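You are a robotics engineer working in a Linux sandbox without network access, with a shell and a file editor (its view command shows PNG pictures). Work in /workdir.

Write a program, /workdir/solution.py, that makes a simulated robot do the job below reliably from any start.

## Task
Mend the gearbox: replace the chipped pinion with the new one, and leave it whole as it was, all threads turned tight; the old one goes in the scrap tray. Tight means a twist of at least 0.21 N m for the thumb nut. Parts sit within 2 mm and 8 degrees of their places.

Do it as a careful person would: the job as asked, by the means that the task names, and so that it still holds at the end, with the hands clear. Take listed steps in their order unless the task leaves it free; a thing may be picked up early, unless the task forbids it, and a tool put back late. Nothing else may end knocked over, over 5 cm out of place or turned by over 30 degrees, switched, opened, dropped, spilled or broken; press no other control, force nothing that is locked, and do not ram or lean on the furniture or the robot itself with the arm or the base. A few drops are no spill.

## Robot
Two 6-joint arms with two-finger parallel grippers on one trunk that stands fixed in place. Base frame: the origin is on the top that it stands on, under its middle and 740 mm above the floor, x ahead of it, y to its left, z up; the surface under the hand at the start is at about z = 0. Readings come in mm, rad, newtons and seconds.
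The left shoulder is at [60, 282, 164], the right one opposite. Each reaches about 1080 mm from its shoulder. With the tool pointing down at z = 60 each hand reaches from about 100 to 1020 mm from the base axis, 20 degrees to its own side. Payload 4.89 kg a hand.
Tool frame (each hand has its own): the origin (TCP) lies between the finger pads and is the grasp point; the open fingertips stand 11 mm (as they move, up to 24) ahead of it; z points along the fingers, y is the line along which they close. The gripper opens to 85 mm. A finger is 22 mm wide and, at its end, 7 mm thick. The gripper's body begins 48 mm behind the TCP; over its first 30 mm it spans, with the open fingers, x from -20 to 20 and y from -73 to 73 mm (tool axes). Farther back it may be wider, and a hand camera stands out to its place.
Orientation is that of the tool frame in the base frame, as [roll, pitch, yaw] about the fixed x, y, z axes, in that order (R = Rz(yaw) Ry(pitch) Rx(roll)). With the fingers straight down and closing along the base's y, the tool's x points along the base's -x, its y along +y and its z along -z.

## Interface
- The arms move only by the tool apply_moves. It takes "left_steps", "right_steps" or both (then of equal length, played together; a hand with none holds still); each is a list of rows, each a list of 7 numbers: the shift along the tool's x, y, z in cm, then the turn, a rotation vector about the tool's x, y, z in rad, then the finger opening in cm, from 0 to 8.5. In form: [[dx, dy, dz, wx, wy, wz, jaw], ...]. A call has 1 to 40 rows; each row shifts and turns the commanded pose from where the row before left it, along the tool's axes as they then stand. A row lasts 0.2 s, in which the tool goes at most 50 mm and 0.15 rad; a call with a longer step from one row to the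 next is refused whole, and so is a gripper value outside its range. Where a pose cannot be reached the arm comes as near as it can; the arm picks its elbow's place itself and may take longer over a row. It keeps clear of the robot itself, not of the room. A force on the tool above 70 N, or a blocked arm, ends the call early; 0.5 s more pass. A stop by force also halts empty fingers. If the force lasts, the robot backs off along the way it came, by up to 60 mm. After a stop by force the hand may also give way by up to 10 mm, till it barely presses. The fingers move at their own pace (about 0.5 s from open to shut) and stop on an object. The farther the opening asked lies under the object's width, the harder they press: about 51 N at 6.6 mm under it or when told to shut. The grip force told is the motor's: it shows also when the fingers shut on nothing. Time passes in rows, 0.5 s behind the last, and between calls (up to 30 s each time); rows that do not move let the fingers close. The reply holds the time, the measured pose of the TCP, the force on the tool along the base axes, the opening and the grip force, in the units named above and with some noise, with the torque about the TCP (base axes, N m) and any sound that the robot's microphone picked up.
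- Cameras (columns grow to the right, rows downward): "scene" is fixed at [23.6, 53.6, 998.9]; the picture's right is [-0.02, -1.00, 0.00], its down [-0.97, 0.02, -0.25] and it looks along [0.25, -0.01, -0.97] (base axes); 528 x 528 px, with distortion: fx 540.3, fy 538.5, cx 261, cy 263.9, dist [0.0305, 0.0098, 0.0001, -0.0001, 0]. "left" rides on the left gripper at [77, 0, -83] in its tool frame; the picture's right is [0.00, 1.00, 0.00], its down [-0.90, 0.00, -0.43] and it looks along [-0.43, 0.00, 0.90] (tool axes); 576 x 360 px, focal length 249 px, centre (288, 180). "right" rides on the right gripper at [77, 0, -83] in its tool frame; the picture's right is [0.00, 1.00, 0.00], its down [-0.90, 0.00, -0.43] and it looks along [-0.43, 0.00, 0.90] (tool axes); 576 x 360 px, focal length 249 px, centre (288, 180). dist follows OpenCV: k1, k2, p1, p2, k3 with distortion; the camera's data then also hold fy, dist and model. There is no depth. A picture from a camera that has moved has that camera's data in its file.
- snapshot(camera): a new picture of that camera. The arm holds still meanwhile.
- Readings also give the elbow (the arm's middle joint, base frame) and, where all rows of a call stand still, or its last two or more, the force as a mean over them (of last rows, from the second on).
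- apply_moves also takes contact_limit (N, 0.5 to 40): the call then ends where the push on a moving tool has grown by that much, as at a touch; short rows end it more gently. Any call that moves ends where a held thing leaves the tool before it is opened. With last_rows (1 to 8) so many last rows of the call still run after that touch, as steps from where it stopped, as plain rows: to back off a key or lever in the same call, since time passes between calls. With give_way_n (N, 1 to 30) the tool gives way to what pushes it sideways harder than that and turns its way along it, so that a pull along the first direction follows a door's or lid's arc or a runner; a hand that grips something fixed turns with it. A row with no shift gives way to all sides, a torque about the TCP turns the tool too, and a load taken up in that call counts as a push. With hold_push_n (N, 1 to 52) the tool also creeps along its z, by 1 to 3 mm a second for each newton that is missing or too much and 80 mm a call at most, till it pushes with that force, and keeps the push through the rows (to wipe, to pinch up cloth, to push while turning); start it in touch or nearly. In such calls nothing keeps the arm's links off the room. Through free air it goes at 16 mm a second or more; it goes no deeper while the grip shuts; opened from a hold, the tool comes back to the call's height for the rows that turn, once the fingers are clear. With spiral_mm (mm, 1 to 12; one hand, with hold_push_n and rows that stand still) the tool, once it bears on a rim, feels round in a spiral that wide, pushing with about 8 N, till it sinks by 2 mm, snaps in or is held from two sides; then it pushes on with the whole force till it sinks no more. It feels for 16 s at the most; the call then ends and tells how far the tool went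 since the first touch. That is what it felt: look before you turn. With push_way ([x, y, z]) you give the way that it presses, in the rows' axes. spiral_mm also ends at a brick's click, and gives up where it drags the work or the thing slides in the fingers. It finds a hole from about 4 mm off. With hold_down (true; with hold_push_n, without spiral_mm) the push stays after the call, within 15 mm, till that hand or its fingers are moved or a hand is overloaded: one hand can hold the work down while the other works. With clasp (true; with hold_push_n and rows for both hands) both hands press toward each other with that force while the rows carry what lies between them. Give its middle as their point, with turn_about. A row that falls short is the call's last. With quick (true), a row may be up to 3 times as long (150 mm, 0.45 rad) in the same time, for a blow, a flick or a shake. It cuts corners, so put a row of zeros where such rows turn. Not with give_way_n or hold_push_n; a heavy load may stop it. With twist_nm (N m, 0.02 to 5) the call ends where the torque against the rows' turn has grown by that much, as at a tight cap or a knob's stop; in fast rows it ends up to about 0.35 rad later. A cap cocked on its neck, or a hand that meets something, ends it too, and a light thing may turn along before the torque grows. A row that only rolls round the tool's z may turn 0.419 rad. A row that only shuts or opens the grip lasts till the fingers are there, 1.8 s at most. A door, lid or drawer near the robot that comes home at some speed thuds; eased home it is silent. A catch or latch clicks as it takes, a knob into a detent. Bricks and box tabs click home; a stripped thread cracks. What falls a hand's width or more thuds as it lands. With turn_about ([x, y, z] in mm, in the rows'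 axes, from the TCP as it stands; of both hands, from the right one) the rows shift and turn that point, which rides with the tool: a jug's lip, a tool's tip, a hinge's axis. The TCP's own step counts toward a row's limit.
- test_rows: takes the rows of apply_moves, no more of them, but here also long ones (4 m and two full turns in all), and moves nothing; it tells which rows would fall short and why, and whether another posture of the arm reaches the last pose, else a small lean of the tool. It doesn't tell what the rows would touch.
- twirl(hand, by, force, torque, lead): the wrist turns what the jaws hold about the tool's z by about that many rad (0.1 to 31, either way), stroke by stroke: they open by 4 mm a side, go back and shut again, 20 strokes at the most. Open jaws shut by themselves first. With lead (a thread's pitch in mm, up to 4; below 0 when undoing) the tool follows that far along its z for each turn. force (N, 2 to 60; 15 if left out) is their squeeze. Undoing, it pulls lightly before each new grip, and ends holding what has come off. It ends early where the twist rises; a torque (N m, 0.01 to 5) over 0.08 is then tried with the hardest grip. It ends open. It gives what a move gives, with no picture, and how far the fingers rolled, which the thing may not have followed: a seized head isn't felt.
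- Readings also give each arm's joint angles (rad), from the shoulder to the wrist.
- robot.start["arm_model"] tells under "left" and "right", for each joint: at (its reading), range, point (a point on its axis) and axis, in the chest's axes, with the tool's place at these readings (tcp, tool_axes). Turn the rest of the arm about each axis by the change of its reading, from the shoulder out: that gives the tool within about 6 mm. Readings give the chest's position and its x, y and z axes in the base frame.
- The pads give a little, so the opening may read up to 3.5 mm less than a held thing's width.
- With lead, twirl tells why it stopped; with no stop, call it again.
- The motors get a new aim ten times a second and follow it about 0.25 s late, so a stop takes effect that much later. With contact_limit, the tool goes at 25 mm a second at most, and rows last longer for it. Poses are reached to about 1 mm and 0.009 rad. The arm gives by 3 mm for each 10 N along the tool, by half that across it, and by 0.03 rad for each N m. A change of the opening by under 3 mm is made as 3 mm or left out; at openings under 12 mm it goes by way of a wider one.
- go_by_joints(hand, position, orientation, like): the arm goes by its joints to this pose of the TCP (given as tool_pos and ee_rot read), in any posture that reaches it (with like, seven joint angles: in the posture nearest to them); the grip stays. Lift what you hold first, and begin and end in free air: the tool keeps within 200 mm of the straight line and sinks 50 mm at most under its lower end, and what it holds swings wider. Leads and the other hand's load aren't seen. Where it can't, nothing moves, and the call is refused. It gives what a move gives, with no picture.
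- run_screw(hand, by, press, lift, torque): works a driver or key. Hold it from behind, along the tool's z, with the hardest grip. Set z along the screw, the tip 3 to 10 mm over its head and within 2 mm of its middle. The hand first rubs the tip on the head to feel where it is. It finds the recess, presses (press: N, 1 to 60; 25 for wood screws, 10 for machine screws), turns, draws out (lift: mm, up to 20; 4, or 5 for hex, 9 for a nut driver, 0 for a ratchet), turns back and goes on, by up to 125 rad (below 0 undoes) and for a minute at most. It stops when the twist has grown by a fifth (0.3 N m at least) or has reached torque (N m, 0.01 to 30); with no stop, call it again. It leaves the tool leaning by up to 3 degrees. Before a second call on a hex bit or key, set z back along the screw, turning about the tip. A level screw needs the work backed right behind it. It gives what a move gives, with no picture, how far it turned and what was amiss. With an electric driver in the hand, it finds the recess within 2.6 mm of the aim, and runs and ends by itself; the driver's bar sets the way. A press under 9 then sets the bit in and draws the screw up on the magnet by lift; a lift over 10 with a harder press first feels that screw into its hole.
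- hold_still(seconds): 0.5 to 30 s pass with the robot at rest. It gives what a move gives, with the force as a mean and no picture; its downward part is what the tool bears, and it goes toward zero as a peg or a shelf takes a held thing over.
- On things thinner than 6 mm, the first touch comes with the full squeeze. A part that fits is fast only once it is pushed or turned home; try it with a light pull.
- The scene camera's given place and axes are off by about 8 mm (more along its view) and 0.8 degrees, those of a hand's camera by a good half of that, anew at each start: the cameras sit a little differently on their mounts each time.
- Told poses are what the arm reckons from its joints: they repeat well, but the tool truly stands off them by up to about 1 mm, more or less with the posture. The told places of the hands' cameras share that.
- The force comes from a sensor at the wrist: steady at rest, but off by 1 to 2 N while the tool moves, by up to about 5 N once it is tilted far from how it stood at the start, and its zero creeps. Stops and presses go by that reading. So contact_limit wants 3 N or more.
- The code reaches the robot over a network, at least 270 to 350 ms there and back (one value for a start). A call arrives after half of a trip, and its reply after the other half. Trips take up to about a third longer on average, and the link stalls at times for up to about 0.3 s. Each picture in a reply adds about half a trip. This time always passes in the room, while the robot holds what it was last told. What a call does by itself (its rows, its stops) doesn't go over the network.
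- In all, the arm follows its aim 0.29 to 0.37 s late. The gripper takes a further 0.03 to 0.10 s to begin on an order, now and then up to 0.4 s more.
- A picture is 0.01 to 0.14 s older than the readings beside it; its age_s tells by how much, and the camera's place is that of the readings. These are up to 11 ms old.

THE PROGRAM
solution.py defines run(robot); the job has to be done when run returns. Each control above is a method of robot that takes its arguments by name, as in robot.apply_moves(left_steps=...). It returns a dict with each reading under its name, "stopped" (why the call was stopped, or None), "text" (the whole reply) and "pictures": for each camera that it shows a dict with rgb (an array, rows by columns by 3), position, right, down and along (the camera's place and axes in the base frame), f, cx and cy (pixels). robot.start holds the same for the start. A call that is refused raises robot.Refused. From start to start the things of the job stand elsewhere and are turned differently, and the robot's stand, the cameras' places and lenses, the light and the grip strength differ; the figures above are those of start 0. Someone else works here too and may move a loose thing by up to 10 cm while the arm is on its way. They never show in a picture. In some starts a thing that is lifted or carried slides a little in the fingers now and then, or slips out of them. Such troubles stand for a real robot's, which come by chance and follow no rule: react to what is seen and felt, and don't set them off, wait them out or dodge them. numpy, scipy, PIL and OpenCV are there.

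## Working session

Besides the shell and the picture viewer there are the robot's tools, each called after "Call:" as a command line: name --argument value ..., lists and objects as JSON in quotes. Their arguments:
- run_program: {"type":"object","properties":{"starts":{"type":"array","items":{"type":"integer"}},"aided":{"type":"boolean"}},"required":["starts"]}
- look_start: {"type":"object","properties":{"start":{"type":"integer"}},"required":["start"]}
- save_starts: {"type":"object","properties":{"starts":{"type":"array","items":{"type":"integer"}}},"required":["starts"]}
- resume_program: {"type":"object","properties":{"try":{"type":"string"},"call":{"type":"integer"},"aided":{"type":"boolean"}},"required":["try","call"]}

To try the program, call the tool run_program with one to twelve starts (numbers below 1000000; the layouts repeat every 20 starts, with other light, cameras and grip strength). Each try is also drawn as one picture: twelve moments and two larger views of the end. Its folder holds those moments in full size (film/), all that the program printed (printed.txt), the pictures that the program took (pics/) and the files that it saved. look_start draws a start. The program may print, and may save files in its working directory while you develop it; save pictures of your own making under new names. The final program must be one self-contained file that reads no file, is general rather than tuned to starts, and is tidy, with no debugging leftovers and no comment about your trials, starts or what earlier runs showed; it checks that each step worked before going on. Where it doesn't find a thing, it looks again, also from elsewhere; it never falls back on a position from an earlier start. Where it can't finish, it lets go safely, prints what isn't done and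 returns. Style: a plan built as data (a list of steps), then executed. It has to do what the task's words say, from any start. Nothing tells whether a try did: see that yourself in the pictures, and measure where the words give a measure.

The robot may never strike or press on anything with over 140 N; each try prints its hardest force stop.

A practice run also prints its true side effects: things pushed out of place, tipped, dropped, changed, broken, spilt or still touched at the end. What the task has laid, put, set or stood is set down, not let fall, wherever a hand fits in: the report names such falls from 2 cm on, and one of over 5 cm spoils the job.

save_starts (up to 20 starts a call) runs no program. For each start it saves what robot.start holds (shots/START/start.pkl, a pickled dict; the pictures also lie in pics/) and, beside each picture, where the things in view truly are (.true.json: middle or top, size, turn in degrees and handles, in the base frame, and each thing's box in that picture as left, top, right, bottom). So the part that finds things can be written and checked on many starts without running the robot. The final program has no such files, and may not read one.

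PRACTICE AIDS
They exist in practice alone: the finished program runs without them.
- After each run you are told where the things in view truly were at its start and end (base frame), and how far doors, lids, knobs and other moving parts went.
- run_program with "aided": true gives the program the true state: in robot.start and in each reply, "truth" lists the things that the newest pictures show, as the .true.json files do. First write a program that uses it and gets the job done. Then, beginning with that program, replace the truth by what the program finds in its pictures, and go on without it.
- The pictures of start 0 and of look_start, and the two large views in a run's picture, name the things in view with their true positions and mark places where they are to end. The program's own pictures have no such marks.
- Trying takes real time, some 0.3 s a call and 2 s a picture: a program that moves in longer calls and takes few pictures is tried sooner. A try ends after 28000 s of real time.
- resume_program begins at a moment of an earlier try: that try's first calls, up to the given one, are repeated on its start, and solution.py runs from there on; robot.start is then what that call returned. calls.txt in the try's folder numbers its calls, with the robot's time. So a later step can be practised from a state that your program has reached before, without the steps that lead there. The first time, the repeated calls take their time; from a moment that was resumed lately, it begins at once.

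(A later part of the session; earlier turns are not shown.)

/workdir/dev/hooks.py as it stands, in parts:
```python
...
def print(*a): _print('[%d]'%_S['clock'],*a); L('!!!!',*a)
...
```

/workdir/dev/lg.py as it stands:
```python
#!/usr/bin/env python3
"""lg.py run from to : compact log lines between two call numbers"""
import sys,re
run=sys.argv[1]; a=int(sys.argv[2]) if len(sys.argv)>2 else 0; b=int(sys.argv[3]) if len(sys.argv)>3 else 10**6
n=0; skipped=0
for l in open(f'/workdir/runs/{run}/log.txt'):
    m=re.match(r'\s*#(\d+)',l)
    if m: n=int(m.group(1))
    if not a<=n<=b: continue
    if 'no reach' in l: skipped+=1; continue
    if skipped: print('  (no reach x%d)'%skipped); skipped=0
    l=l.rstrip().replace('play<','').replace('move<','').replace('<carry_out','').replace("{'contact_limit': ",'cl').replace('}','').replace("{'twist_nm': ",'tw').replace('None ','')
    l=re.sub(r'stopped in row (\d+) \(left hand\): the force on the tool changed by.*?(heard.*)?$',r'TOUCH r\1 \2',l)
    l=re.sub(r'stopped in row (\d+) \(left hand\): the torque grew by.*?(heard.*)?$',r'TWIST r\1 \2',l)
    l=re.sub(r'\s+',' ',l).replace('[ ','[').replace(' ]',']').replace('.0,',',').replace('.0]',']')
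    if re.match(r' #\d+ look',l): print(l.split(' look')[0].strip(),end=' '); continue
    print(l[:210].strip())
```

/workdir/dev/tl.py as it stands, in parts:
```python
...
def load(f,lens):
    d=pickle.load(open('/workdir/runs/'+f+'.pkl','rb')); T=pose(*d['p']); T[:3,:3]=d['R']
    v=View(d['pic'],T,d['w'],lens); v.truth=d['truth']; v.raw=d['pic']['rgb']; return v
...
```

Call:
run_program --starts '[1,2,4,5,6,7,8,9,10,11,12,13]' --aided true

```text
start 1: the program ran to its end; ended at 629 s after 293 calls; force stops 0; side effects: none; picture: runs/018_start1/film.png
truly, at the start (base frame, mm): ring gear middle [200.0, 120.0, 25.0], turned -90.0 degrees; sun gear middle [200.0, 120.0, 49.0], turned -90.0 degrees; pinion middle [172.0, -82.0, 14.0], turned 166.0 degrees; pinion middle [238.0, 120.0, 30.0], turned 10.0 degrees; pinion middle [181.0, 152.0, 30.0], turned 130.0 degrees; pin spider middle [209.0, 120.0, 54.0], turned -90.0 degrees; bearing bridge middle [200.0, 120.0, 71.0], turned -90.0 degrees; thumb nut middle [200.0, 215.0, 87.0], turned -90.0 degrees; thumb nut middle [200.0, 25.0, 87.0], turned -90.0 degrees; drive knob middle [200.0, 120.0, 94.0], turned -90.0 degrees; chipped pinion middle [181.0, 88.0, 30.0], turned -110.0 degrees; scrap tray top [157.0, -209.0, 4.0], turned -125.0 degrees; shim carton middle [610.0, 450.0, 22.0], turned -96.0 degrees; seal carton middle [610.0, 565.0, 26.0], turned -91.0 degrees; bearing carton middle [610.0, 680.0, 30.0], turned -86.0 degrees; gearbox leaflet middle [471.0, 142.0, 133.0], turned -92.0 degrees
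truly, at the end (base frame, mm): ring gear middle [200.0, 120.0, 25.0], turned -90.0 degrees; sun gear middle [200.0, 120.0, 49.0], turned -89.0 degrees; pinion middle [181.0, 87.0, 30.0], turned -151.0 degrees; pinion middle [237.0, 120.0, 30.0], turned 10.0 degrees; pinion middle [181.0, 152.0, 30.0], turned 129.0 degrees; pin spider middle [210.0, 120.0, 54.0], turned -90.0 degrees; bearing bridge middle [200.0, 119.0, 71.0], turned -90.0 degrees; thumb nut middle [200.0, 215.0, 87.0], turned 58.0 degrees; thumb nut middle [200.0, 25.0, 87.0], turned 113.0 degrees; drive knob middle [200.0, 120.0, 94.0], turned -90.0 degrees; chipped pinion middle [156.0, -209.0, 18.0], turned -169.0 degrees; scrap tray top [157.0, -209.0, 4.0], turned -125.0 degrees; gearbox leaflet middle [479.0, 139.0, 133.0], turned -90.0 degrees; scrap tray middle [157.0, -209.0, 15.0], turned -125.0 degrees
[628] The gearbox is mended.

start 2: the program ran to its end; ended at 667 s after 236 calls; force stops 0; side effects: none; picture: runs/018_start2/film.png
truly, at the start (base frame, mm): ring gear middle [250.0, 70.0, 25.0], turned -90.0 degrees; sun gear middle [250.0, 70.0, 49.0], turned -90.0 degrees; pinion middle [378.0, 73.0, 14.0], turned -92.0 degrees; pinion middle [288.0, 70.0, 30.0], turned 10.0 degrees; pinion middle [231.0, 102.0, 30.0], turned 130.0 degrees; pin spider middle [259.0, 70.0, 54.0], turned -90.0 degrees; bearing bridge middle [250.0, 70.0, 71.0], turned -90.0 degrees; thumb nut middle [250.0, 165.0, 87.0], turned -90.0 degrees; thumb nut middle [250.0, -25.0, 87.0], turned -90.0 degrees; drive knob middle [250.0, 70.0, 94.0], turned -90.0 degrees; chipped pinion middle [231.0, 37.0, 30.0], turned -110.0 degrees; scrap tray top [164.0, -222.0,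 4.0], turned -69.0 degrees; circlip carton middle [660.0, -260.0, 30.0], turned -86.0 degrees; shim carton middle [660.0, 400.0, 22.0], turned -96.0 degrees; grease carton middle [660.0, -375.0, 26.0], turned -91.0 degrees; gearbox leaflet middle [523.0, 53.0, 133.0], turned -88.0 degrees
truly, at the end (base frame, mm): ring gear middle [250.0, 70.0, 25.0], turned -90.0 degrees; sun gear middle [250.0, 70.0, 49.0], turned -91.0 degrees; pinion middle [232.0, 38.0, 30.0], turned -29.0 degrees; pinion middle [288.0, 70.0, 30.0], turned 10.0 degrees; pinion middle [231.0, 102.0, 30.0], turned 130.0 degrees; pin spider middle [260.0, 70.0, 54.0], turned -90.0 degrees; bearing bridge middle [250.0, 69.0, 71.0], turned -90.0 degrees; thumb nut middle [250.0, 165.0, 87.0], turned 126.0 degrees; thumb nut middle [250.0, -25.0, 87.0], turned 111.0 degrees; drive knob middle [250.0, 70.0, 94.0], turned -90.0 degrees; chipped pinion middle [164.0, -221.0, 18.0], turned -168.0 degrees; scrap tray top [164.0, -222.0, 4.0], turned -69.0 degrees; gearbox leaflet middle [523.0, 53.0, 133.0], turned -88.0 degrees; scrap tray middle [164.0, -222.0, 15.0], turned -69.0 degrees
[375] Could not put the bridge back: the bridge has slipped out of the fingers.
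[614] Could not turn the right nut tight: the check failed.
[666] The gearbox is mended.

start 4: the program ran to its end; ended at 602 s after 213 calls; force stops 0; side effects: none; picture: runs/018_start4/film.png
truly, at the start (base frame, mm): ring gear middle [300.0, 120.0, 25.0], turned -90.0 degrees; sun gear middle [300.0, 120.0, 49.0], turned -90.0 degrees; pinion middle [225.0, -59.0, 14.0], turned 123.0 degrees; pinion middle [338.0, 120.0, 30.0], turned 10.0 degrees; pinion middle [281.0, 152.0, 30.0], turned 130.0 degrees; pin spider middle [309.0, 120.0, 54.0], turned -90.0 degrees; bearing bridge middle [300.0, 120.0, 71.0], turned -90.0 degrees; thumb nut middle [300.0, 215.0, 87.0], turned -90.0 degrees; thumb nut middle [300.0, 25.0, 87.0], turned -90.0 degrees; drive knob middle [300.0, 120.0, 94.0], turned -90.0 degrees; chipped pinion middle [281.0, 88.0, 30.0], turned -110.0 degrees; scrap tray top [271.0, -173.0, 4.0], turned 86.0 degrees; gearbox leaflet middle [611.0, 109.0, 133.0], turned -103.0 degrees; circlip carton middle [710.0, -210.0, 30.0], turned -86.0 degrees; shim carton middle [710.0, 450.0, 22.0], turned -96.0 degrees; grease carton middle [710.0, -325.0, 26.0], turned -91.0 degrees
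truly, at the end (base frame, mm): ring gear middle [300.0, 120.0, 25.0], turned -90.0 degrees; sun gear middle [300.0, 120.0, 49.0], turned -89.0 degrees; pinion middle [282.0, 88.0, 30.0], turned 169.0 degrees; pinion middle [337.0, 120.0, 30.0], turned 10.0 degrees; pinion middle [281.0, 152.0, 30.0], turned 130.0 degrees; pin spider middle [310.0, 120.0, 54.0], turned -90.0 degrees; bearing bridge middle [300.0, 120.0, 71.0], turned -90.0 degrees; thumb nut middle [300.0, 215.0, 87.0], turned 120.0 degrees; thumb nut middle [300.0, 25.0, 87.0], turned 115.0 degrees; drive knob middle [300.0, 120.0, 94.0], turned -90.0 degrees; chipped pinion middle [273.0, -173.0, 18.0], turned -169.0 degrees; scrap tray top [271.0, -173.0, 4.0], turned 86.0 degrees; gearbox leaflet middle [611.0, 109.0, 133.0], turned -103.0 degrees; scrap tray middle [271.0, -173.0, 15.0], turned 86.0 degrees
[602] The gearbox is mended.

start 5: the program ran to its end; ended at 590 s after 213 calls; force stops 0; side effects: none; picture: runs/018_start5/film.png
truly, at the start (base frame, mm): ring gear middle [300.0, 120.0, 25.0], turned -90.0 degrees; sun gear middle [300.0, 120.0, 49.0], turned -90.0 degrees; pinion middle [338.0, 120.0, 30.0], turned 10.0 degrees; pinion middle [281.0, 152.0, 30.0], turned 130.0 degrees; pin spider middle [309.0, 120.0, 54.0], turned -90.0 degrees; bearing bridge middle [300.0, 120.0, 71.0], turned -90.0 degrees; thumb nut middle [300.0, 215.0, 87.0], turned -90.0 degrees; thumb nut middle [300.0, 25.0, 87.0], turned -90.0 degrees; drive knob middle [300.0, 120.0, 94.0], turned -90.0 degrees; chipped pinion middle [281.0, 88.0, 30.0], turned -110.0 degrees; gearbox leaflet middle [566.0, 124.0, 133.0], turned -87.0 degrees; circlip carton middle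 [710.0, -210.0, 30.0], turned -86.0 degrees
truly, at the end (base frame, mm): ring gear middle [300.0, 120.0, 25.0], turned -90.0 degrees; sun gear middle [300.0, 120.0, 49.0], turned -92.0 degrees; pinion middle [281.0, 87.0, 30.0], turned -90.0 degrees; pinion middle [338.0, 120.0, 30.0], turned 11.0 degrees; pinion middle [281.0, 153.0, 30.0], turned 130.0 degrees; pin spider middle [310.0, 120.0, 54.0], turned -90.0 degrees; bearing bridge middle [301.0, 120.0, 71.0], turned -90.0 degrees; thumb nut middle [300.0, 215.0, 87.0], turned 123.0 degrees; thumb nut middle [300.0, 25.0, 87.0], turned 117.0 degrees; drive knob middle [300.0, 120.0, 94.0], turned -90.0 degrees; chipped pinion middle [211.0, -214.0, 18.0], turned -170.0 degrees; scrap tray top [211.0, -215.0, 4.0], turned -86.0 degrees; gearbox leaflet middle [566.0, 124.0, 133.0], turned -87.0 degrees; scrap tray middle [211.0, -215.0, 15.0], turned -86.0 degrees
[589] The gearbox is mended.

start 6: the program ran to its end; ended at 653 s after 218 calls; force stops 0; side effects: none; picture: runs/018_start6/film.png
truly, at the start (base frame, mm): ring gear middle [300.0, 120.0, 25.0], turned -90.0 degrees; sun gear middle [300.0, 120.0, 49.0], turned -90.0 degrees; pinion middle [213.0, -76.0, 14.0], turned -125.0 degrees; pinion middle [338.0, 120.0, 30.0], turned 10.0 degrees; pinion middle [281.0, 152.0, 30.0], turned 130.0 degrees; pin spider middle [309.0, 120.0, 54.0], turned -90.0 degrees; bearing bridge middle [300.0, 120.0, 71.0], turned -90.0 degrees; thumb nut middle [300.0, 215.0, 87.0], turned -90.0 degrees; thumb nut middle [300.0, 25.0, 87.0], turned -90.0 degrees; drive knob middle [300.0, 120.0, 94.0], turned -90.0 degrees; chipped pinion middle [281.0, 87.0, 30.0], turned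 -110.0 degrees; scrap tray top [323.0, -125.0, 4.0], turned -97.0 degrees; gearbox leaflet middle [531.0, 79.0, 133.0], turned -90.0 degrees; shim carton middle [710.0, 450.0, 22.0], turned -96.0 degrees; circlip carton middle [710.0, -210.0, 30.0], turned -86.0 degrees; seal carton middle [710.0, 565.0, 26.0], turned -91.0 degrees
truly, at the end (base frame, mm): ring gear middle [300.0, 120.0, 25.0], turned -90.0 degrees; sun gear middle [300.0, 120.0, 49.0], turned -90.0 degrees; pinion middle [281.0, 87.0, 30.0], turned -50.0 degrees; pinion middle [338.0, 120.0, 30.0], turned 10.0 degrees; pinion middle [281.0, 152.0, 30.0], turned 130.0 degrees; pin spider middle [310.0, 120.0, 54.0], turned -90.0 degrees; bearing bridge middle [300.0, 120.0, 71.0], turned -90.0 degrees; thumb nut middle [300.0, 215.0, 87.0], turned 128.0 degrees; thumb nut middle [300.0, 25.0, 87.0], turned 125.0 degrees; drive knob middle [300.0, 120.0, 94.0], turned -90.0 degrees; chipped pinion middle [322.0, -125.0, 18.0], turned -170.0 degrees; scrap tray top [323.0, -125.0, 4.0], turned -97.0 degrees; gearbox leaflet middle [531.0, 79.0, 133.0], turned -90.0 degrees; scrap tray middle [323.0, -125.0, 15.0], turned -97.0 degrees
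[652] The gearbox is mended.

start 7: the program ran to its end; ended at 273 s after 97 calls; force stops 0; side effects: none; picture: runs/018_start7/film.png
truly, at the start (base frame, mm): ring gear middle [300.0, 120.0, 25.0], turned -90.0 degrees; pinion middle [137.0, -100.0, 14.0], turned -140.0 degrees; pinion middle [338.0, 120.0, 30.0], turned 10.0 degrees; pinion middle [281.0, 152.0, 30.0], turned 130.0 degrees; pin spider middle [309.0, 120.0, 54.0], turned -90.0 degrees; bearing bridge middle [300.0, 120.0, 71.0], turned -90.0 degrees; thumb nut middle [300.0, 215.0, 87.0], turned -90.0 degrees; thumb nut middle [300.0, 25.0, 87.0], turned -90.0 degrees; drive knob middle [300.0, 120.0, 94.0], turned -90.0 degrees; chipped pinion middle [281.0, 88.0, 30.0], turned -110.0 degrees; scrap tray top [356.0, -158.0, 4.0], turned -67.0 degrees; gearbox leaflet middle [606.0, 159.0, 133.0], turned -103.0 degrees; circlip carton middle [710.0, -210.0, 30.0], turned -86.0 degrees; scrap tray middle [356.0, -158.0, 15.0], turned -67.0 degrees; grease carton middle [710.0, -325.0, 26.0], turned -91.0 degrees; shim carton middle [710.0, 450.0, 22.0], turned -96.0 degrees
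truly, at the end (base frame, mm): ring gear middle [300.0, 120.0, 25.0], turned -90.0 degrees; sun gear middle [300.0, 120.0, 49.0], turned -91.0 degrees; pinion middle [137.0, -100.0, 14.0], turned -140.0 degrees; pinion middle [337.0, 120.0, 30.0], turned 10.0 degrees; pinion middle [281.0, 152.0, 30.0], turned 130.0 degrees; pin spider middle [310.0, 120.0, 54.0], turned -90.0 degrees; bearing bridge middle [300.0, 120.0, 71.0], turned -90.0 degrees; thumb nut middle [460.0, 454.0, 15.0], turned 15.0 degrees; thumb nut middle [300.0, 25.0, 87.0], turned -90.0 degrees; drive knob middle [400.0, 330.0, 14.0], turned -90.0 degrees; chipped pinion middle [281.0, 88.0, 30.0], turned -110.0 degrees; scrap tray top [356.0, -158.0, 4.0], turned -67.0 degrees; seal carton middle [710.0, 565.0, 26.0], turned -91.0 degrees; bearing carton middle [710.0, 680.0, 30.0], turned -86.0 degrees; shim carton middle [710.0, 450.0, 22.0], turned -96.0 degrees
[135] Could not undo the left nut: the left nut has slipped out of the fingers.
[201] Could not undo the left nut: the left nut is not to be seen.
[269] Could not undo the left nut: the left nut is not to be seen.
[273] Not done: undo the left nut; undo the right nut; lift the bridge off; find the pins; lift the spider off; find the chipped pinion; put the chipped pinion in the scrap tray; put the new pinion in; put the spider back; put the bridge back; screw the left nut on; turn the left nut tight; screw the right nut on; turn the right nut tight; press the knob on; take the hand away.

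start 8: the program ran to its end; ended at 625 s after 213 calls; force stops 0; side effects: none; picture: runs/018_start8/film.png
truly, at the start (base frame, mm): ring gear middle [250.0, 70.0, 25.0], turned -90.0 degrees; sun gear middle [250.0, 70.0, 49.0], turned -90.0 degrees; pinion middle [145.0, -109.0, 14.0], turned 61.0 degrees; pinion middle [288.0, 70.0, 30.0], turned 10.0 degrees; pinion middle [231.0, 102.0, 30.0], turned 130.0 degrees; pin spider middle [259.0, 70.0, 54.0], turned -90.0 degrees; bearing bridge middle [250.0, 70.0, 71.0], turned -90.0 degrees; thumb nut middle [250.0, 165.0, 87.0], turned -90.0 degrees; thumb nut middle [250.0, -25.0, 87.0], turned -90.0 degrees; drive knob middle [250.0, 70.0, 94.0], turned -90.0 degrees; chipped pinion middle [231.0, 37.0, 30.0], turned -110.0 degrees; scrap tray top [260.0, -220.0, 4.0], turned -175.0 degrees; gearbox leaflet middle [484.0, 33.0, 133.0], turned -83.0 degrees; circlip carton middle [660.0, -260.0, 30.0], turned -86.0 degrees; shim carton middle [660.0, 400.0, 22.0], turned -96.0 degrees; grease carton middle [660.0, -375.0, 26.0], turned -91.0 degrees
truly, at the end (base frame, mm): ring gear middle [250.0, 70.0, 25.0], turned -90.0 degrees; sun gear middle [250.0, 70.0, 49.0], turned -90.0 degrees; pinion middle [231.0, 37.0, 30.0], turned 111.0 degrees; pinion middle [288.0, 70.0, 30.0], turned 10.0 degrees; pinion middle [231.0, 102.0, 30.0], turned 130.0 degrees; pin spider middle [260.0, 70.0, 54.0], turned -90.0 degrees; bearing bridge middle [250.0, 70.0, 71.0], turned -90.0 degrees; thumb nut middle [250.0, 165.0, 87.0], turned 130.0 degrees; thumb nut middle [250.0, -25.0, 87.0], turned 105.0 degrees; drive knob middle [250.0, 70.0, 94.0], turned -90.0 degrees; chipped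 pinion middle [261.0, -220.0, 18.0], turned -171.0 degrees; scrap tray top [260.0, -220.0, 4.0], turned -175.0 degrees; gearbox leaflet middle [484.0, 33.0, 133.0], turned -83.0 degrees; scrap tray middle [260.0, -220.0, 15.0], turned -175.0 degrees
[625] The gearbox is mended.

start 9: the program ran to its end; ended at 601 s after 213 calls; force stops 0; side effects: none; picture: runs/018_start9/film.png
truly, at the start (base frame, mm): ring gear middle [300.0, 120.0, 25.0], turned -90.0 degrees; sun gear middle [300.0, 120.0, 49.0], turned -90.0 degrees; pinion middle [353.0, -112.0, 14.0], turned 63.0 degrees; pinion middle [338.0, 120.0, 30.0], turned 10.0 degrees; pinion middle [281.0, 152.0, 30.0], turned 130.0 degrees; pin spider middle [309.0, 120.0, 54.0], turned -90.0 degrees; bearing bridge middle [300.0, 120.0, 71.0], turned -90.0 degrees; thumb nut middle [300.0, 215.0, 87.0], turned -90.0 degrees; thumb nut middle [300.0, 25.0, 87.0], turned -90.0 degrees; drive knob middle [300.0, 120.0, 94.0], turned -90.0 degrees; chipped pinion middle [281.0, 88.0, 30.0], turned -110.0 degrees; gearbox leaflet middle [531.0, 25.0, 133.0], turned -94.0 degrees; shim carton middle [710.0, 450.0, 22.0], turned -96.0 degrees; circlip carton middle [710.0, -210.0, 30.0], turned -86.0 degrees; seal carton middle [710.0, 565.0, 26.0], turned -91.0 degrees; grease carton middle [710.0, -325.0, 26.0], turned -91.0 degrees
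truly, at the end (base frame, mm): ring gear middle [300.0, 120.0, 25.0], turned -90.0 degrees; sun gear middle [300.0, 120.0, 49.0], turned -90.0 degrees; pinion middle [281.0, 87.0, 30.0], turned 131.0 degrees; pinion middle [338.0, 120.0, 30.0], turned 10.0 degrees; pinion middle [281.0, 152.0, 30.0], turned 130.0 degrees; pin spider middle [310.0, 120.0, 54.0], turned -90.0 degrees; bearing bridge middle [300.0, 120.0, 71.0], turned -90.0 degrees; thumb nut middle [300.0, 215.0, 87.0], turned 123.0 degrees; thumb nut middle [300.0, 25.0, 87.0], turned 124.0 degrees; drive knob middle [300.0, 120.0, 94.0], turned -91.0 degrees; chipped pinion middle [212.0, -196.0, 18.0], turned -170.0 degrees; scrap tray top [212.0, -196.0, 4.0], turned -85.0 degrees; gearbox leaflet middle [531.0, 25.0, 133.0], turned -94.0 degrees; scrap tray middle [212.0, -196.0, 15.0], turned -85.0 degrees
[600] The gearbox is mended.

start 10: the program ran to its end; ended at 592 s after 213 calls; force stops 0; side effects: none; picture: runs/018_start10/film.png
truly, at the start (base frame, mm): ring gear middle [300.0, 120.0, 25.0], turned -90.0 degrees; sun gear middle [300.0, 120.0, 49.0], turned -90.0 degrees; pinion middle [224.0, -102.0, 14.0], turned 95.0 degrees; pinion middle [338.0, 120.0, 30.0], turned 10.0 degrees; pinion middle [281.0, 152.0, 30.0], turned 130.0 degrees; pin spider middle [309.0, 120.0, 54.0], turned -90.0 degrees; bearing bridge middle [300.0, 120.0, 71.0], turned -90.0 degrees; thumb nut middle [300.0, 215.0, 87.0], turned -90.0 degrees; thumb nut middle [300.0, 25.0, 87.0], turned -90.0 degrees; drive knob middle [300.0, 120.0, 94.0], turned -90.0 degrees; chipped pinion middle [281.0, 87.0, 30.0], turned -110.0 degrees; scrap tray top [350.0, -189.0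, 4.0], turned -60.0 degrees; circlip carton middle [710.0, -210.0, 30.0], turned -86.0 degrees; gearbox leaflet middle [586.0, 129.0, 133.0], turned -79.0 degrees; scrap tray middle [350.0, -189.0, 15.0], turned -60.0 degrees; shim carton middle [710.0, 450.0, 22.0], turned -96.0 degrees
truly, at the end (base frame, mm): ring gear middle [300.0, 120.0, 25.0], turned -90.0 degrees; sun gear middle [300.0, 120.0, 49.0], turned -91.0 degrees; pinion middle [281.0, 88.0, 30.0], turned 171.0 degrees; pinion middle [338.0, 120.0, 30.0], turned 10.0 degrees; pinion middle [281.0, 152.0, 30.0], turned 130.0 degrees; pin spider middle [309.0, 120.0, 54.0], turned -90.0 degrees; bearing bridge middle [300.0, 119.0, 71.0], turned -90.0 degrees; thumb nut middle [300.0, 215.0, 87.0], turned 116.0 degrees; thumb nut middle [300.0, 25.0, 87.0], turned 121.0 degrees; drive knob middle [300.0, 120.0, 95.0], turned -92.0 degrees; chipped pinion middle [350.0, -189.0, 18.0], turned -165.0 degrees; scrap tray top [350.0, -189.0, 4.0], turned -60.0 degrees; gearbox leaflet middle [586.0, 129.0, 133.0], turned -79.0 degrees; scrap tray middle [350.0, -189.0, 15.0], turned -60.0 degrees
[592] The gearbox is mended.

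start 11: the program ran to its end; ended at 403 s after 153 calls; force stops 2, the hardest at 88 N; side effects: none; picture: runs/018_start11/film.png
truly, at the start (base frame, mm): ring gear middle [250.0, 70.0, 25.0], turned -90.0 degrees; sun gear middle [250.0, 70.0, 49.0], turned -90.0 degrees; pinion middle [184.0, -138.0, 14.0], turned 93.0 degrees; pinion middle [288.0, 70.0, 30.0], turned 10.0 degrees; pinion middle [231.0, 102.0, 30.0], turned 130.0 degrees; pin spider middle [259.0, 70.0, 54.0], turned -90.0 degrees; bearing bridge middle [250.0, 70.0, 71.0], turned -90.0 degrees; thumb nut middle [250.0, 165.0, 87.0], turned -90.0 degrees; thumb nut middle [250.0, -25.0, 87.0], turned -90.0 degrees; drive knob middle [250.0, 70.0, 94.0], turned -90.0 degrees; chipped pinion middle [231.0, 37.0, 30.0], turned -110.0 degrees; scrap tray top [348.0, -213.0, 4.0], turned -62.0 degrees; gearbox leaflet middle [586.0, 56.0, 133.0], turned -99.0 degrees; circlip carton middle [660.0, -260.0, 30.0], turned -86.0 degrees; scrap tray middle [348.0, -213.0, 15.0], turned -62.0 degrees; grease carton middle [660.0, -375.0, 26.0], turned -91.0 degrees
truly, at the end (base frame, mm): 
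[387] Could not screw the left nut on: the left nut has slipped out of the fingers.
[392] Could not screw the left nut on: stopped in row 7 (left hand): the force on the tool passed its limit at 83 N (the readings are from after the stop); the commanded pose is now the measured one.
[398] Could not screw the left nut on: stopped in row 7 (left hand): the force on the tool passed its limit at 88 N (the readings are from after the stop); the commanded pose is now the measured one.
[402] Not done: screw the left nut on; turn the left nut tight; screw the right nut on; turn the right nut tight; press the knob on; take the hand away.

start 12: the program ran to its end; ended at 595 s after 213 calls; force stops 0; side effects: none; picture: runs/018_start12/film.png
truly, at the start (base frame, mm): ring gear middle [250.0, 120.0, 25.0], turned -90.0 degrees; sun gear middle [250.0, 120.0, 49.0], turned -90.0 degrees; pinion middle [222.0, -65.0, 14.0], turned -67.0 degrees; pinion middle [288.0, 120.0, 30.0], turned 10.0 degrees; pinion middle [231.0, 152.0, 30.0], turned 130.0 degrees; pin spider middle [259.0, 120.0, 54.0], turned -90.0 degrees; bearing bridge middle [250.0, 120.0, 71.0], turned -90.0 degrees; thumb nut middle [250.0, 215.0, 87.0], turned -90.0 degrees; thumb nut middle [250.0, 25.0, 87.0], turned -90.0 degrees; drive knob middle [250.0, 120.0, 94.0], turned -90.0 degrees; chipped pinion middle [231.0, 88.0, 30.0], turned -110.0 degrees; scrap tray top [297.0, -228.0, 4.0], turned -104.0 degrees; gearbox leaflet middle [522.0, 104.0, 133.0], turned -104.0 degrees; circlip carton middle [660.0, -210.0, 30.0], turned -86.0 degrees; shim carton middle [660.0, 450.0, 22.0], turned -96.0 degrees; seal carton middle [660.0, 565.0, 26.0], turned -91.0 degrees
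truly, at the end (base frame, mm): ring gear middle [250.0, 120.0, 25.0], turned -90.0 degrees; sun gear middle [250.0, 120.0, 49.0], turned -88.0 degrees; pinion middle [232.0, 87.0, 30.0], turned -31.0 degrees; pinion middle [288.0, 120.0, 30.0], turned 10.0 degrees; pinion middle [231.0, 152.0, 30.0], turned 130.0 degrees; pin spider middle [260.0, 120.0, 54.0], turned -90.0 degrees; bearing bridge middle [250.0, 120.0, 71.0], turned -90.0 degrees; thumb nut middle [250.0, 215.0, 87.0], turned 114.0 degrees; thumb nut middle [250.0, 25.0, 87.0], turned 120.0 degrees; drive knob middle [250.0, 120.0, 94.0], turned -85.0 degrees; chipped pinion middle [297.0, -228.0, 18.0], turned -164.0 degrees; scrap tray top [297.0, -228.0, 4.0], turned -104.0 degrees; gearbox leaflet middle [522.0, 104.0, 133.0], turned -104.0 degrees; scrap tray middle [297.0, -228.0, 15.0], turned -104.0 degrees
[595] The gearbox is mended.

start 13: the program ran to its end; ended at 597 s after 213 calls; force stops 0; side effects: none; picture: runs/018_start13/film.png
truly, at the start (base frame, mm): ring gear middle [300.0, 120.0, 25.0], turned -90.0 degrees; sun gear middle [300.0, 120.0, 49.0], turned -90.0 degrees; pinion middle [300.0, -70.0, 14.0], turned 13.0 degrees; pinion middle [338.0, 120.0, 30.0], turned 10.0 degrees; pinion middle [281.0, 152.0, 30.0], turned 130.0 degrees; pin spider middle [309.0, 120.0, 54.0], turned -90.0 degrees; bearing bridge middle [300.0, 120.0, 71.0], turned -90.0 degrees; thumb nut middle [300.0, 215.0, 87.0], turned -90.0 degrees; thumb nut middle [300.0, 25.0, 87.0], turned -90.0 degrees; drive knob middle [300.0, 120.0, 94.0], turned -90.0 degrees; chipped pinion middle [281.0, 88.0, 30.0], turned -110.0 degrees; circlip carton middle [710.0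, -210.0, 30.0], turned -86.0 degrees; gearbox leaflet middle [619.0, 144.0, 133.0], turned -105.0 degrees; shim carton middle [710.0, 450.0, 22.0], turned -96.0 degrees; grease carton middle [710.0, -325.0, 26.0], turned -91.0 degrees; seal carton middle [710.0, 565.0, 26.0], turned -91.0 degrees
truly, at the end (base frame, mm): ring gear middle [300.0, 120.0, 25.0], turned -90.0 degrees; sun gear middle [300.0, 120.0, 49.0], turned -90.0 degrees; pinion middle [282.0, 88.0, 30.0], turned 90.0 degrees; pinion middle [338.0, 120.0, 30.0], turned 10.0 degrees; pinion middle [281.0, 153.0, 30.0], turned 130.0 degrees; pin spider middle [309.0, 120.0, 54.0], turned -90.0 degrees; bearing bridge middle [300.0, 120.0, 71.0], turned -90.0 degrees; thumb nut middle [300.0, 215.0, 87.0], turned 126.0 degrees; thumb nut middle [300.0, 25.0, 87.0], turned 125.0 degrees; drive knob middle [300.0, 120.0, 95.0], turned -90.0 degrees; chipped pinion middle [159.0, -166.0, 18.0], turned -164.0 degrees; scrap tray top [159.0, -167.0, 4.0], turned -94.0 degrees; gearbox leaflet middle [619.0, 144.0, 133.0], turned -105.0 degrees; scrap tray middle [159.0, -167.0, 15.0], turned -94.0 degrees
[597] The gearbox is mended.
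```

```bash
cd /workdir/runs; for s in 1 2 4 5 6 8 9 10 12 13; do echo "== $s"; grep -E "hold_push_n': 35|twirl|measure_on_axis knob" 018_start$s/log.txt | sed -E 's/.*\(([0-9.-]+ [0-9.-]+ [0-9.-]+) y[^)]*\)/\1/; s/ +/ /g' | cut -c1-170; done; ../dev/lg.py 018_start7 42 52; ../dev/lg.py 018_start11 136 153;  ../dev/lg.py 018_start2 136 146
```

```text
== 1
200.3 215.5 102.4 F [ 0.4 -0.5 -0.6] T0.01 w42.8 g0 fingers rolled: 0.017 | strokes: 2 | stopped: the twist at the wrist rose to the torque asked for
199.3 24.9 102.5 F [ 0.2 -0.4 0.2] T0.01 w42.8 g0 fingers rolled: 0.0 | strokes: 2 | stopped: the twist at the wrist rose to the torque asked for
200.5 119.7 104.3 F [-4.8 3.7 30.1] T0.03 w41.8 g44 heard: snap
200.1 119.9 79.8 score 1.0 TRUE [200.0, 120.0] foot [80.0, 108.0] y-90.0 t0
== 2
250.5 165.3 100.2 F [ 0.3 0.6 -0.7] T0.00 w42.9 g0 fingers rolled: 0.314 | strokes: 2 | stopped: the twist at the wrist rose to the torque asked for
249.6 -24.9 101.1 F [ 0.4 0.3 -0.7] T-0.01 w42.9 g0 fingers rolled: 0.122 | strokes: 2 | stopped: the twist at the wrist rose to the torque asked for
249.5 -25.0 100.4 F [ 0.3 0.3 -0.5] T0.00 w42.9 g0 fingers rolled: 0.0 | strokes: 2 | stopped: the twist at the wrist rose to the torque asked for
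249.9 69.7 98.1 F [-3.1 3.1 26.8] T0.03 w41.4 g48 heard: snap
248.6 70.1 80.0 score 1.0 TRUE [250.0, 70.0] foot [80.0, 108.0] y-90.0 t0
== 4
299.7 215.2 101.7 F [ 0.7 -0.1 -0.4] T0.00 w44.1 g0 fingers rolled: 0.14 | strokes: 2 | stopped: the twist at the wrist rose to the torque asked for
300.1 25.4 101.8 F [0.8 0.5 0.3] T0.00 w44.1 g0 fingers rolled: 0.14 | strokes: 2 | stopped: the twist at the wrist rose to the torque asked for
300.6 120.0 99.9 F [-3. 3.4 27.2] T0.01 w41.5 g37 heard: snap
299.9 119.6 80.1 score 0.95 TRUE [300.0, 120.0] foot [80.0, 108.0] y-90.0 t0
== 5
300.3 215.3 101.5 F [-0. 0.2 0.1] T0.00 w43.6 g0 fingers rolled: 0.0 | strokes: 2 | stopped: the twist at the wrist rose to the torque asked for
300.3 24.9 101.4 F [-0.3 0.3 0.5] T-0.01 w42.8 g0 fingers rolled: 0.14 | strokes: 2 | stopped: the twist at the wrist rose to the torque asked for
301.6 119.2 100.7 F [-4.7 4.6 27.9] T0.01 w41.6 g40 heard: snap
300.6 119.9 80.1 score 0.99 TRUE [300.0, 120.0] foot [80.0, 108.0] y-90.0 t0
== 6
299.8 214.6 101.5 F [-0.1 0.4 -0.1] T-0.01 w43.7 g0 fingers rolled: 0.0 | strokes: 2 | stopped: the twist at the wrist rose to the torque asked for
299.7 24.9 102.0 F [-0.4 0.1 0.4] T0.00 w43.7 g0 fingers rolled: 0.0 | strokes: 2 | stopped: the twist at the wrist rose to the torque asked for
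300.8 119.3 99.7 F [-4.2 4.1 26.5] T-0.01 w41.7 g40 heard: snap
299.7 119.9 79.7 score 1.0 TRUE [300.0, 120.0] foot [80.0, 108.0] y-90.0 t0
== 8
250.0 164.9 102.0 F [ 0.8 -1. 0.4] T0.03 w43.6 g0 fingers rolled: 0.227 | strokes: 2 | stopped: the twist at the wrist rose to the torque asked for
250.2 -25.2 101.0 F [ 0.5 -1.5 0.8] T0.02 w42.9 g0 fingers rolled: 0.122 | strokes: 2 | stopped: the twist at the wrist rose to the torque asked for
251.9 69.3 102.7 F [-4.4 2.6 28.4] T0.04 w41.6 g43 heard: snap
250.4 69.3 80.4 score 0.89 TRUE [250.0, 70.0] foot [80.0, 108.0] y-90.0 t0
== 9
300.4 215.2 101.0 F [-0.3 -0.3 0.1] T0.03 w43.6 g0 fingers rolled: 0.0 | strokes: 2 | stopped: the twist at the wrist rose to the torque asked for
300.2 24.9 101.2 F [ 0.3 -0.2 -0.1] T0.02 w43.6 g0 fingers rolled: 0.122 | strokes: 2 | stopped: the twist at the wrist rose to the torque asked for
301.7 119.1 100.1 F [-4.4 6.1 26.5] T0.01 w41.6 g38 heard: snap
299.9 118.7 79.7 score 0.94 TRUE [300.0, 120.0] foot [80.0, 108.0] y-91.0 t0
== 10
300.2 215.3 100.7 F [ 0.6 -0.1 0.2] T0.01 w42.8 g0 fingers rolled: 0.122 | strokes: 2 | stopped: the twist at the wrist rose to the torque asked for
300.5 25.1 100.8 F [ 0.4 -0.3 0.3] T0.00 w43.6 g0 fingers rolled: 0.07 | strokes: 2 | stopped: the twist at the wrist rose to the torque asked for
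301.4 119.1 101.5 F [-3.3 3.7 27.7] T0.02 w41.6 g39 
299.9 119.3 81.2 score 1.0 TRUE [300.0, 120.0] foot [81.0, 109.0] y-92.0 t0
== 12
250.0 215.0 102.2 F [ 0.9 -0.2 1.1] T0.00 w42.8 g0 fingers rolled: 0.576 | strokes: 2 | stopped: the twist at the wrist rose to the torque asked for
250.9 24.9 101.1 F [0.6 0.3 1.1] T0.00 w42.8 g0 fingers rolled: 0.0 | strokes: 2 | stopped: the twist at the wrist rose to the torque asked for
252.7 118.9 99.0 F [-3.8 4.9 27.4] T-0.13 w40.9 g40 heard: snap
250.5 119.8 80.1 score 0.94 TRUE [250.0, 120.0] foot [80.0, 108.0] y-85.0 t0
== 13
300.9 216.0 101.5 F [-0.2 -0.3 -0.6] T-0.02 w43.6 g0 fingers rolled: 0.0 | strokes: 2 | stopped: the twist at the wrist rose to the torque asked for
300.9 25.2 101.4 F [-0.5 -0.3 0.5] T-0.03 w42.8 g0 fingers rolled: 0.0 | strokes: 2 | stopped: the twist at the wrist rose to the torque asked for
300.9 120.0 99.3 F [-3.1 2. 27.1] T0.00 w41.6 g46 
300.6 120.9 81.1 score 0.99 TRUE [300.0, 120.0] foot [81.0, 109.0] y-90.0 t0
#42 t136 let_go n1 (414.8 419.7 65.1 y134.5 t0.5) F [-0.5 0.2 0.8] T0.01 w9.9 g0
#43 t138 let_go n5 (414.8 419.7 150.4 y134.5 t0.4) F [-1.4 0. -0.2] T-0.02 w9.9 g0
#45 t141 approach n6 (414.1 419.3 57.5 y135.5 t0.2) F [0.2 0.4 0.2] T0.01 w42.9 g0
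#46 #47 t145 look_from<search n10 (413.7 420.5 230.1 y135.5 t0.3) F [-0.2 0.1 -0.6] T0.00 w42.9 g0
#48 #49 t153 look_from<search n34 (414.3 419.9 229.7 y-104.8 t0.4) F [-0.7 0.8 0.] T0.00 w42.9 g0
#50 #51 t159 look_from<search n18 (414.4 419.7 230.5 y15.5 t0.1) F [-0.6 0.3 0.6] T-0.01 w42.9 g0
#52 #136 = measure_on_axis bridge True (250.2 68.7 66.0 y0.0 t0.0) score 0.88 TRUE [250, 69] foot [66, 76] y-90.0 t0
STEP screw the left nut on t369
#138 t377 approach n31 (401.3 330.0 58.5 y134.4 t0.1) F [-0.5 -1. 0.4] T0.00 w43.6 g0
#139 = locate left nut True (399.8 330.0 0.0 y-60.4 t0.0) score 0.97 TRUE [400, 331] foot [0, 21] y-150.0 t0
#140 t381 pick n10 cl5 (400.3 329.2 25.9 y134.4 t0.1) F [-0.4 -0.6 0.7] T0.00 w43.6 g0
#141 t383 pick<g n1 (400.3 329.2 26.1 y134.4 t0.1) F [-0.4 -0.5 0.8] T0.00 w28.8 g49
#142 = pick left nut (399.8 329.5 0.0 y-60.4 t0.0) grasp (0.5 0.1 -26.1 y165.2 t0.1) score [0.97] TRUE [400, 330] foot [0, 21] y-151.0 t0
#143 t387 present n15 (252.7 167.2 126.3 y121.9 t0.2) F [-0.1 -0.4 0.2] T-0.01 w0.0 g34 heard: thud | stopped in row 14 (left hand): the held thing left the tool; the commanded pose is now the measured one
!!!! Could not screw the left nut on: the left nut has slipped out of the fingers.
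#144 t389 let_go n1 (252.5 167.2 126.3 y121.9 t0.1) F [0. -0.4 0.4] T0.00 w10.0 g0
#145 t390 let_go n2 (252.3 167.3 149.7 y121.9 t0.1) F [-0.4 0. -0.2] T-0.02 w10.0 g0
#147 t393 approach n7 (252.6 167.1 97.7 y121.7 t0.3) F [-0.3 -0.2 3.6] T-0.02 w46.0 g1 stops so far: 1, the hardest at 83 N | stopped in row 7 (left hand): the force on the tool passed its limit at 83 N (the r
!!!! Could not screw the left nut on: stopped in row 7 (left hand): the force on the tool passed its limit at 83 N (the readings are from after the stop); the commanded pose is now the measured one.
#148 t394 let_go n1 (252.3 167.3 97.2 y121.8 t0.3) F [-0.2 -0.5 0.6] T-0.01 w55.9 g0 stops so far: 1, the hardest at 83 N
#149 t396 let_go n3 (252.0 167.4 149.9 y121.8 t0.3) F [-0.2 -0.8 -0.6] T-0.01 w55.9 g0 stops so far: 1, the hardest at 83 N
#151 t399 approach n7 (249.7 164.4 94.6 y121.5 t3.0) F [2. 2.2 8.1] T0.00 w45.1 g0 stops so far: 2, the hardest at 88 N | stopped in row 7 (left hand): the force on the tool passed its limit at 88 N (the readi
!!!! Could not screw the left nut on: stopped in row 7 (left hand): the force on the tool passed its limit at 88 N (the readings are from after the stop); the commanded pose is now the measured one.
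#152 t401 let_go n1 (248.2 164.1 93.5 y121.9 t2.5) F [-0.5 -0.5 0.3] T0.00 w55.2 g0 stops so far: 2, the hardest at 88 N
#153 t402 let_go n3 (247.7 164.3 149.2 y121.9 t2.3) F [-0.3 -0.5 -0.7] T0.00 w55.2 g0 stops so far: 2, the hardest at 88 N
!!!! Not done: screw the left nut on; turn the left nut tight; screw the right nut on; turn the right nut tight; press the knob on; take the hand away.
#136 t379 let_go n2 (505.0 434.8 149.8 y-89.8 t0.4) F [0.3 0.3 -0.8] T-0.01 w9.9 g0
#138 t381 approach n6 (505.5 436.0 57.1 y-89.8 t0.1) F [0.2 0.2 -0.4] T0.00 w42.9 g0
#139 = locate bridge False (513.9 435.0 0.0 y0.7 t0.0) score 0.9 TRUE [515, 435] foot [0, 10] y-89.0 t0
#141 t385 approach n5 (514.2 435.0 55.9 y-89.3 t0.2) F [0. 0.3 -0.4] T0.02 w42.9 g0
#142 = locate bridge True (513.7 434.9 0.0 y0.7 t0.0) score 0.91 TRUE [515, 435] foot [0, 10] y-89.0 t0
#143 t388 pick n9 cl5 (513.2 434.9 25.2 y-89.3 t0.5) F [0.3 -0.1 -0.6] T0.02 w42.9 g0
#144 t390 pick<g n1 (513.1 434.9 25.3 y-89.3 t0.5) F [-0.1 0.4 -0.1] T0.03 w30.0 g49
#145 = pick bridge (512.5 434.9 -0.0 y0.7 t0.0) grasp (-0.2 -0.4 -25.3 y90.0 t0.5) score [0.95] TRUE [513, 435] foot [0, 10] y-89.0 t0
#146 t398 present n31 (248.7 70.2 126.2 y-89.8 t0.4) F [0.4 0.7 -2.6] T0.00 w30.0 g49
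```

```bash
cd /workdir/dev; cat > t8.py <<'E'
import pickle,glob,sys
run,name=sys.argv[1:3]; last=None
for f in sorted(glob.glob(f'/workdir/runs/{run}/v*.pkl')):
    d=pickle.load(open(f,'rb')); t=[(x.get('centre'),x['yaw'],x.get('tilt')) for x in d['truth'] or [] if x['name']==name]
    if t and t!=last: print(f[-7:-4],d['step'],t); last=t
E
python3 t8.py 018_start1 'gearbox leaflet'; python3 t8.py 018_start7 'thumb nut' | tail -3;  ./lg.py 018_start7 38 41; grep -c "no reach" ../runs/018_start1/log.txt; ls ../runs/018_start11/film; ./lg.py 018_start2 133 135; ./lg.py 018_start2 192 204
```

```text
003 find the gearbox [([471.0, 142.0, 133.0], -92.0, 0)]
167 lift the spider off [([478.0, 139.0, 133.0], -90.0, 0)]
197 put the spider back [([479.0, 139.0, 133.0], -90.0, 0)]
003 find the gearbox [([300.0, 215.0, 87.0], -90.0, 0), ([300.0, 25.0, 87.0], -90.0, 0)]
046 undo the left nut [([460.0, 454.0, 15.0], 15.0, 90), ([300.0, 25.0, 87.0], -90.0, 0)]
#38 t130 holds_by_thread<unscrew n34 (300.1 215.1 115.1 y134.6 t0.2) F [0.1 0.2 -0.3] T0.01 w28.8 g46
#40 t132 lift n1 (299.5 215.0 127.7 y134.6 t0.2) F [-1. 0.1 -0.1] T-0.01 w28.8 g46
#41 t135 park n12 (414.8 419.8 65.1 y134.5 t0.5) F [-0.4 0.1 0.9] T0.01 w0.0 g30 stopped in row 12 (left hand): the held thing left the tool; the commanded pose is now the measured one
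!!!! Could not undo the left nut: the left nut has slipped out of the fingers.
77
00_0s.png
01_22s.png
02_49s.png
03_76s.png
04_102s.png
05_128s.png
06_161s.png
07_204s.png
08_244s.png
09_288s.png
10_345s.png
11_403s.png
#133 = pick bridge (505.1 435.9 0.0 y0.1 t0.0) grasp (-0.6 -0.5 -24.5 y89.9 t0.1) score [0.89] TRUE [506, 435] foot [0, 10] y-90.0 t0
#134 t376 present n29 (505.4 435.0 112.9 y-89.8 t0.5) F [0. 0. -0.6] T0.00 w0.0 g31 stopped in row 5 (left hand): the held thing left the tool; the commanded pose is now the measured one
!!!! Could not put the bridge back: the bridge has slipped out of the fingers.
#135 t377 let_go n1 (505.5 435.0 112.9 y-89.8 t0.4) F [0.2 0.1 -0.8] T0.00 w9.9 g0
#192 t537 screw_on n13 tw0.12 (250.7 -25.3 107.9 y159.1 t0.1) F [0.3 4. -0.2] T0.02 w28.9 g49
#193 t539 holds_by_thread<screw_on n5 (250.7 -25.3 107.9 y159.1 t0.1) F [2.2 2.5 -10.4] T0.02 w28.9 g49
#194 t544 screw_on n16 (250.1 -25.9 107.9 y99.3 t0.5) F [-2.2 -0.4 -0.4] T0.03 w28.9 g49
#195 t548 screw_on n13 tw0.12 (250.9 -25.3 106.7 y159.3 t0.2) F [0. 3. -0.5] T0.02 w28.9 g48
#196 t553 screw_on n15 (250.2 -26.0 106.5 y99.3 t0.5) F [-1.8 0. -0.2] T0.01 w28.9 g49
#197 t556 screw_on n13 tw0.12 (251.1 -25.3 105.5 y159.1 t0.1) F [2.6 3.5 -0.6] T0.03 w28.9 g48
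#198 t562 screw_on n15 (250.0 -26.0 105.2 y99.3 t0.4) F [1.1 0.6 -0.2] T0.02 w28.9 g49
#199 t566 screw_on n13 tw0.12 (251.0 -25.4 104.0 y159.2 t0.1) F [3.1 3.3 -0.7] T0.04 w28.9 g48
#200 t571 screw_on n15 (250.1 -26.2 103.7 y99.3 t0.4) F [0. 0.3 0.1] T0.02 w28.9 g49
#201 t574 screw_on n13 tw0.12 (251.1 -25.4 102.6 y159.0 t0.1) F [3.2 2.1 -0.9] T0.03 w28.9 g49
#202 t579 screw_on n15 (250.1 -26.0 102.2 y99.2 t0.4) F [0.2 0.5 -0.7] T0.02 w28.9 g49
#203 t583 screw_on n13 tw0.12 (250.9 -25.4 101.1 y159.0 t0.1) F [3.3 3. -0.9] T0.03 w28.9 g49
#204 t588 screw_on n15 (250.1 -25.8 101.1 y99.1 t0.5) F [0.4 -0.8 -0.1] T0.02 w28.9 g49
```

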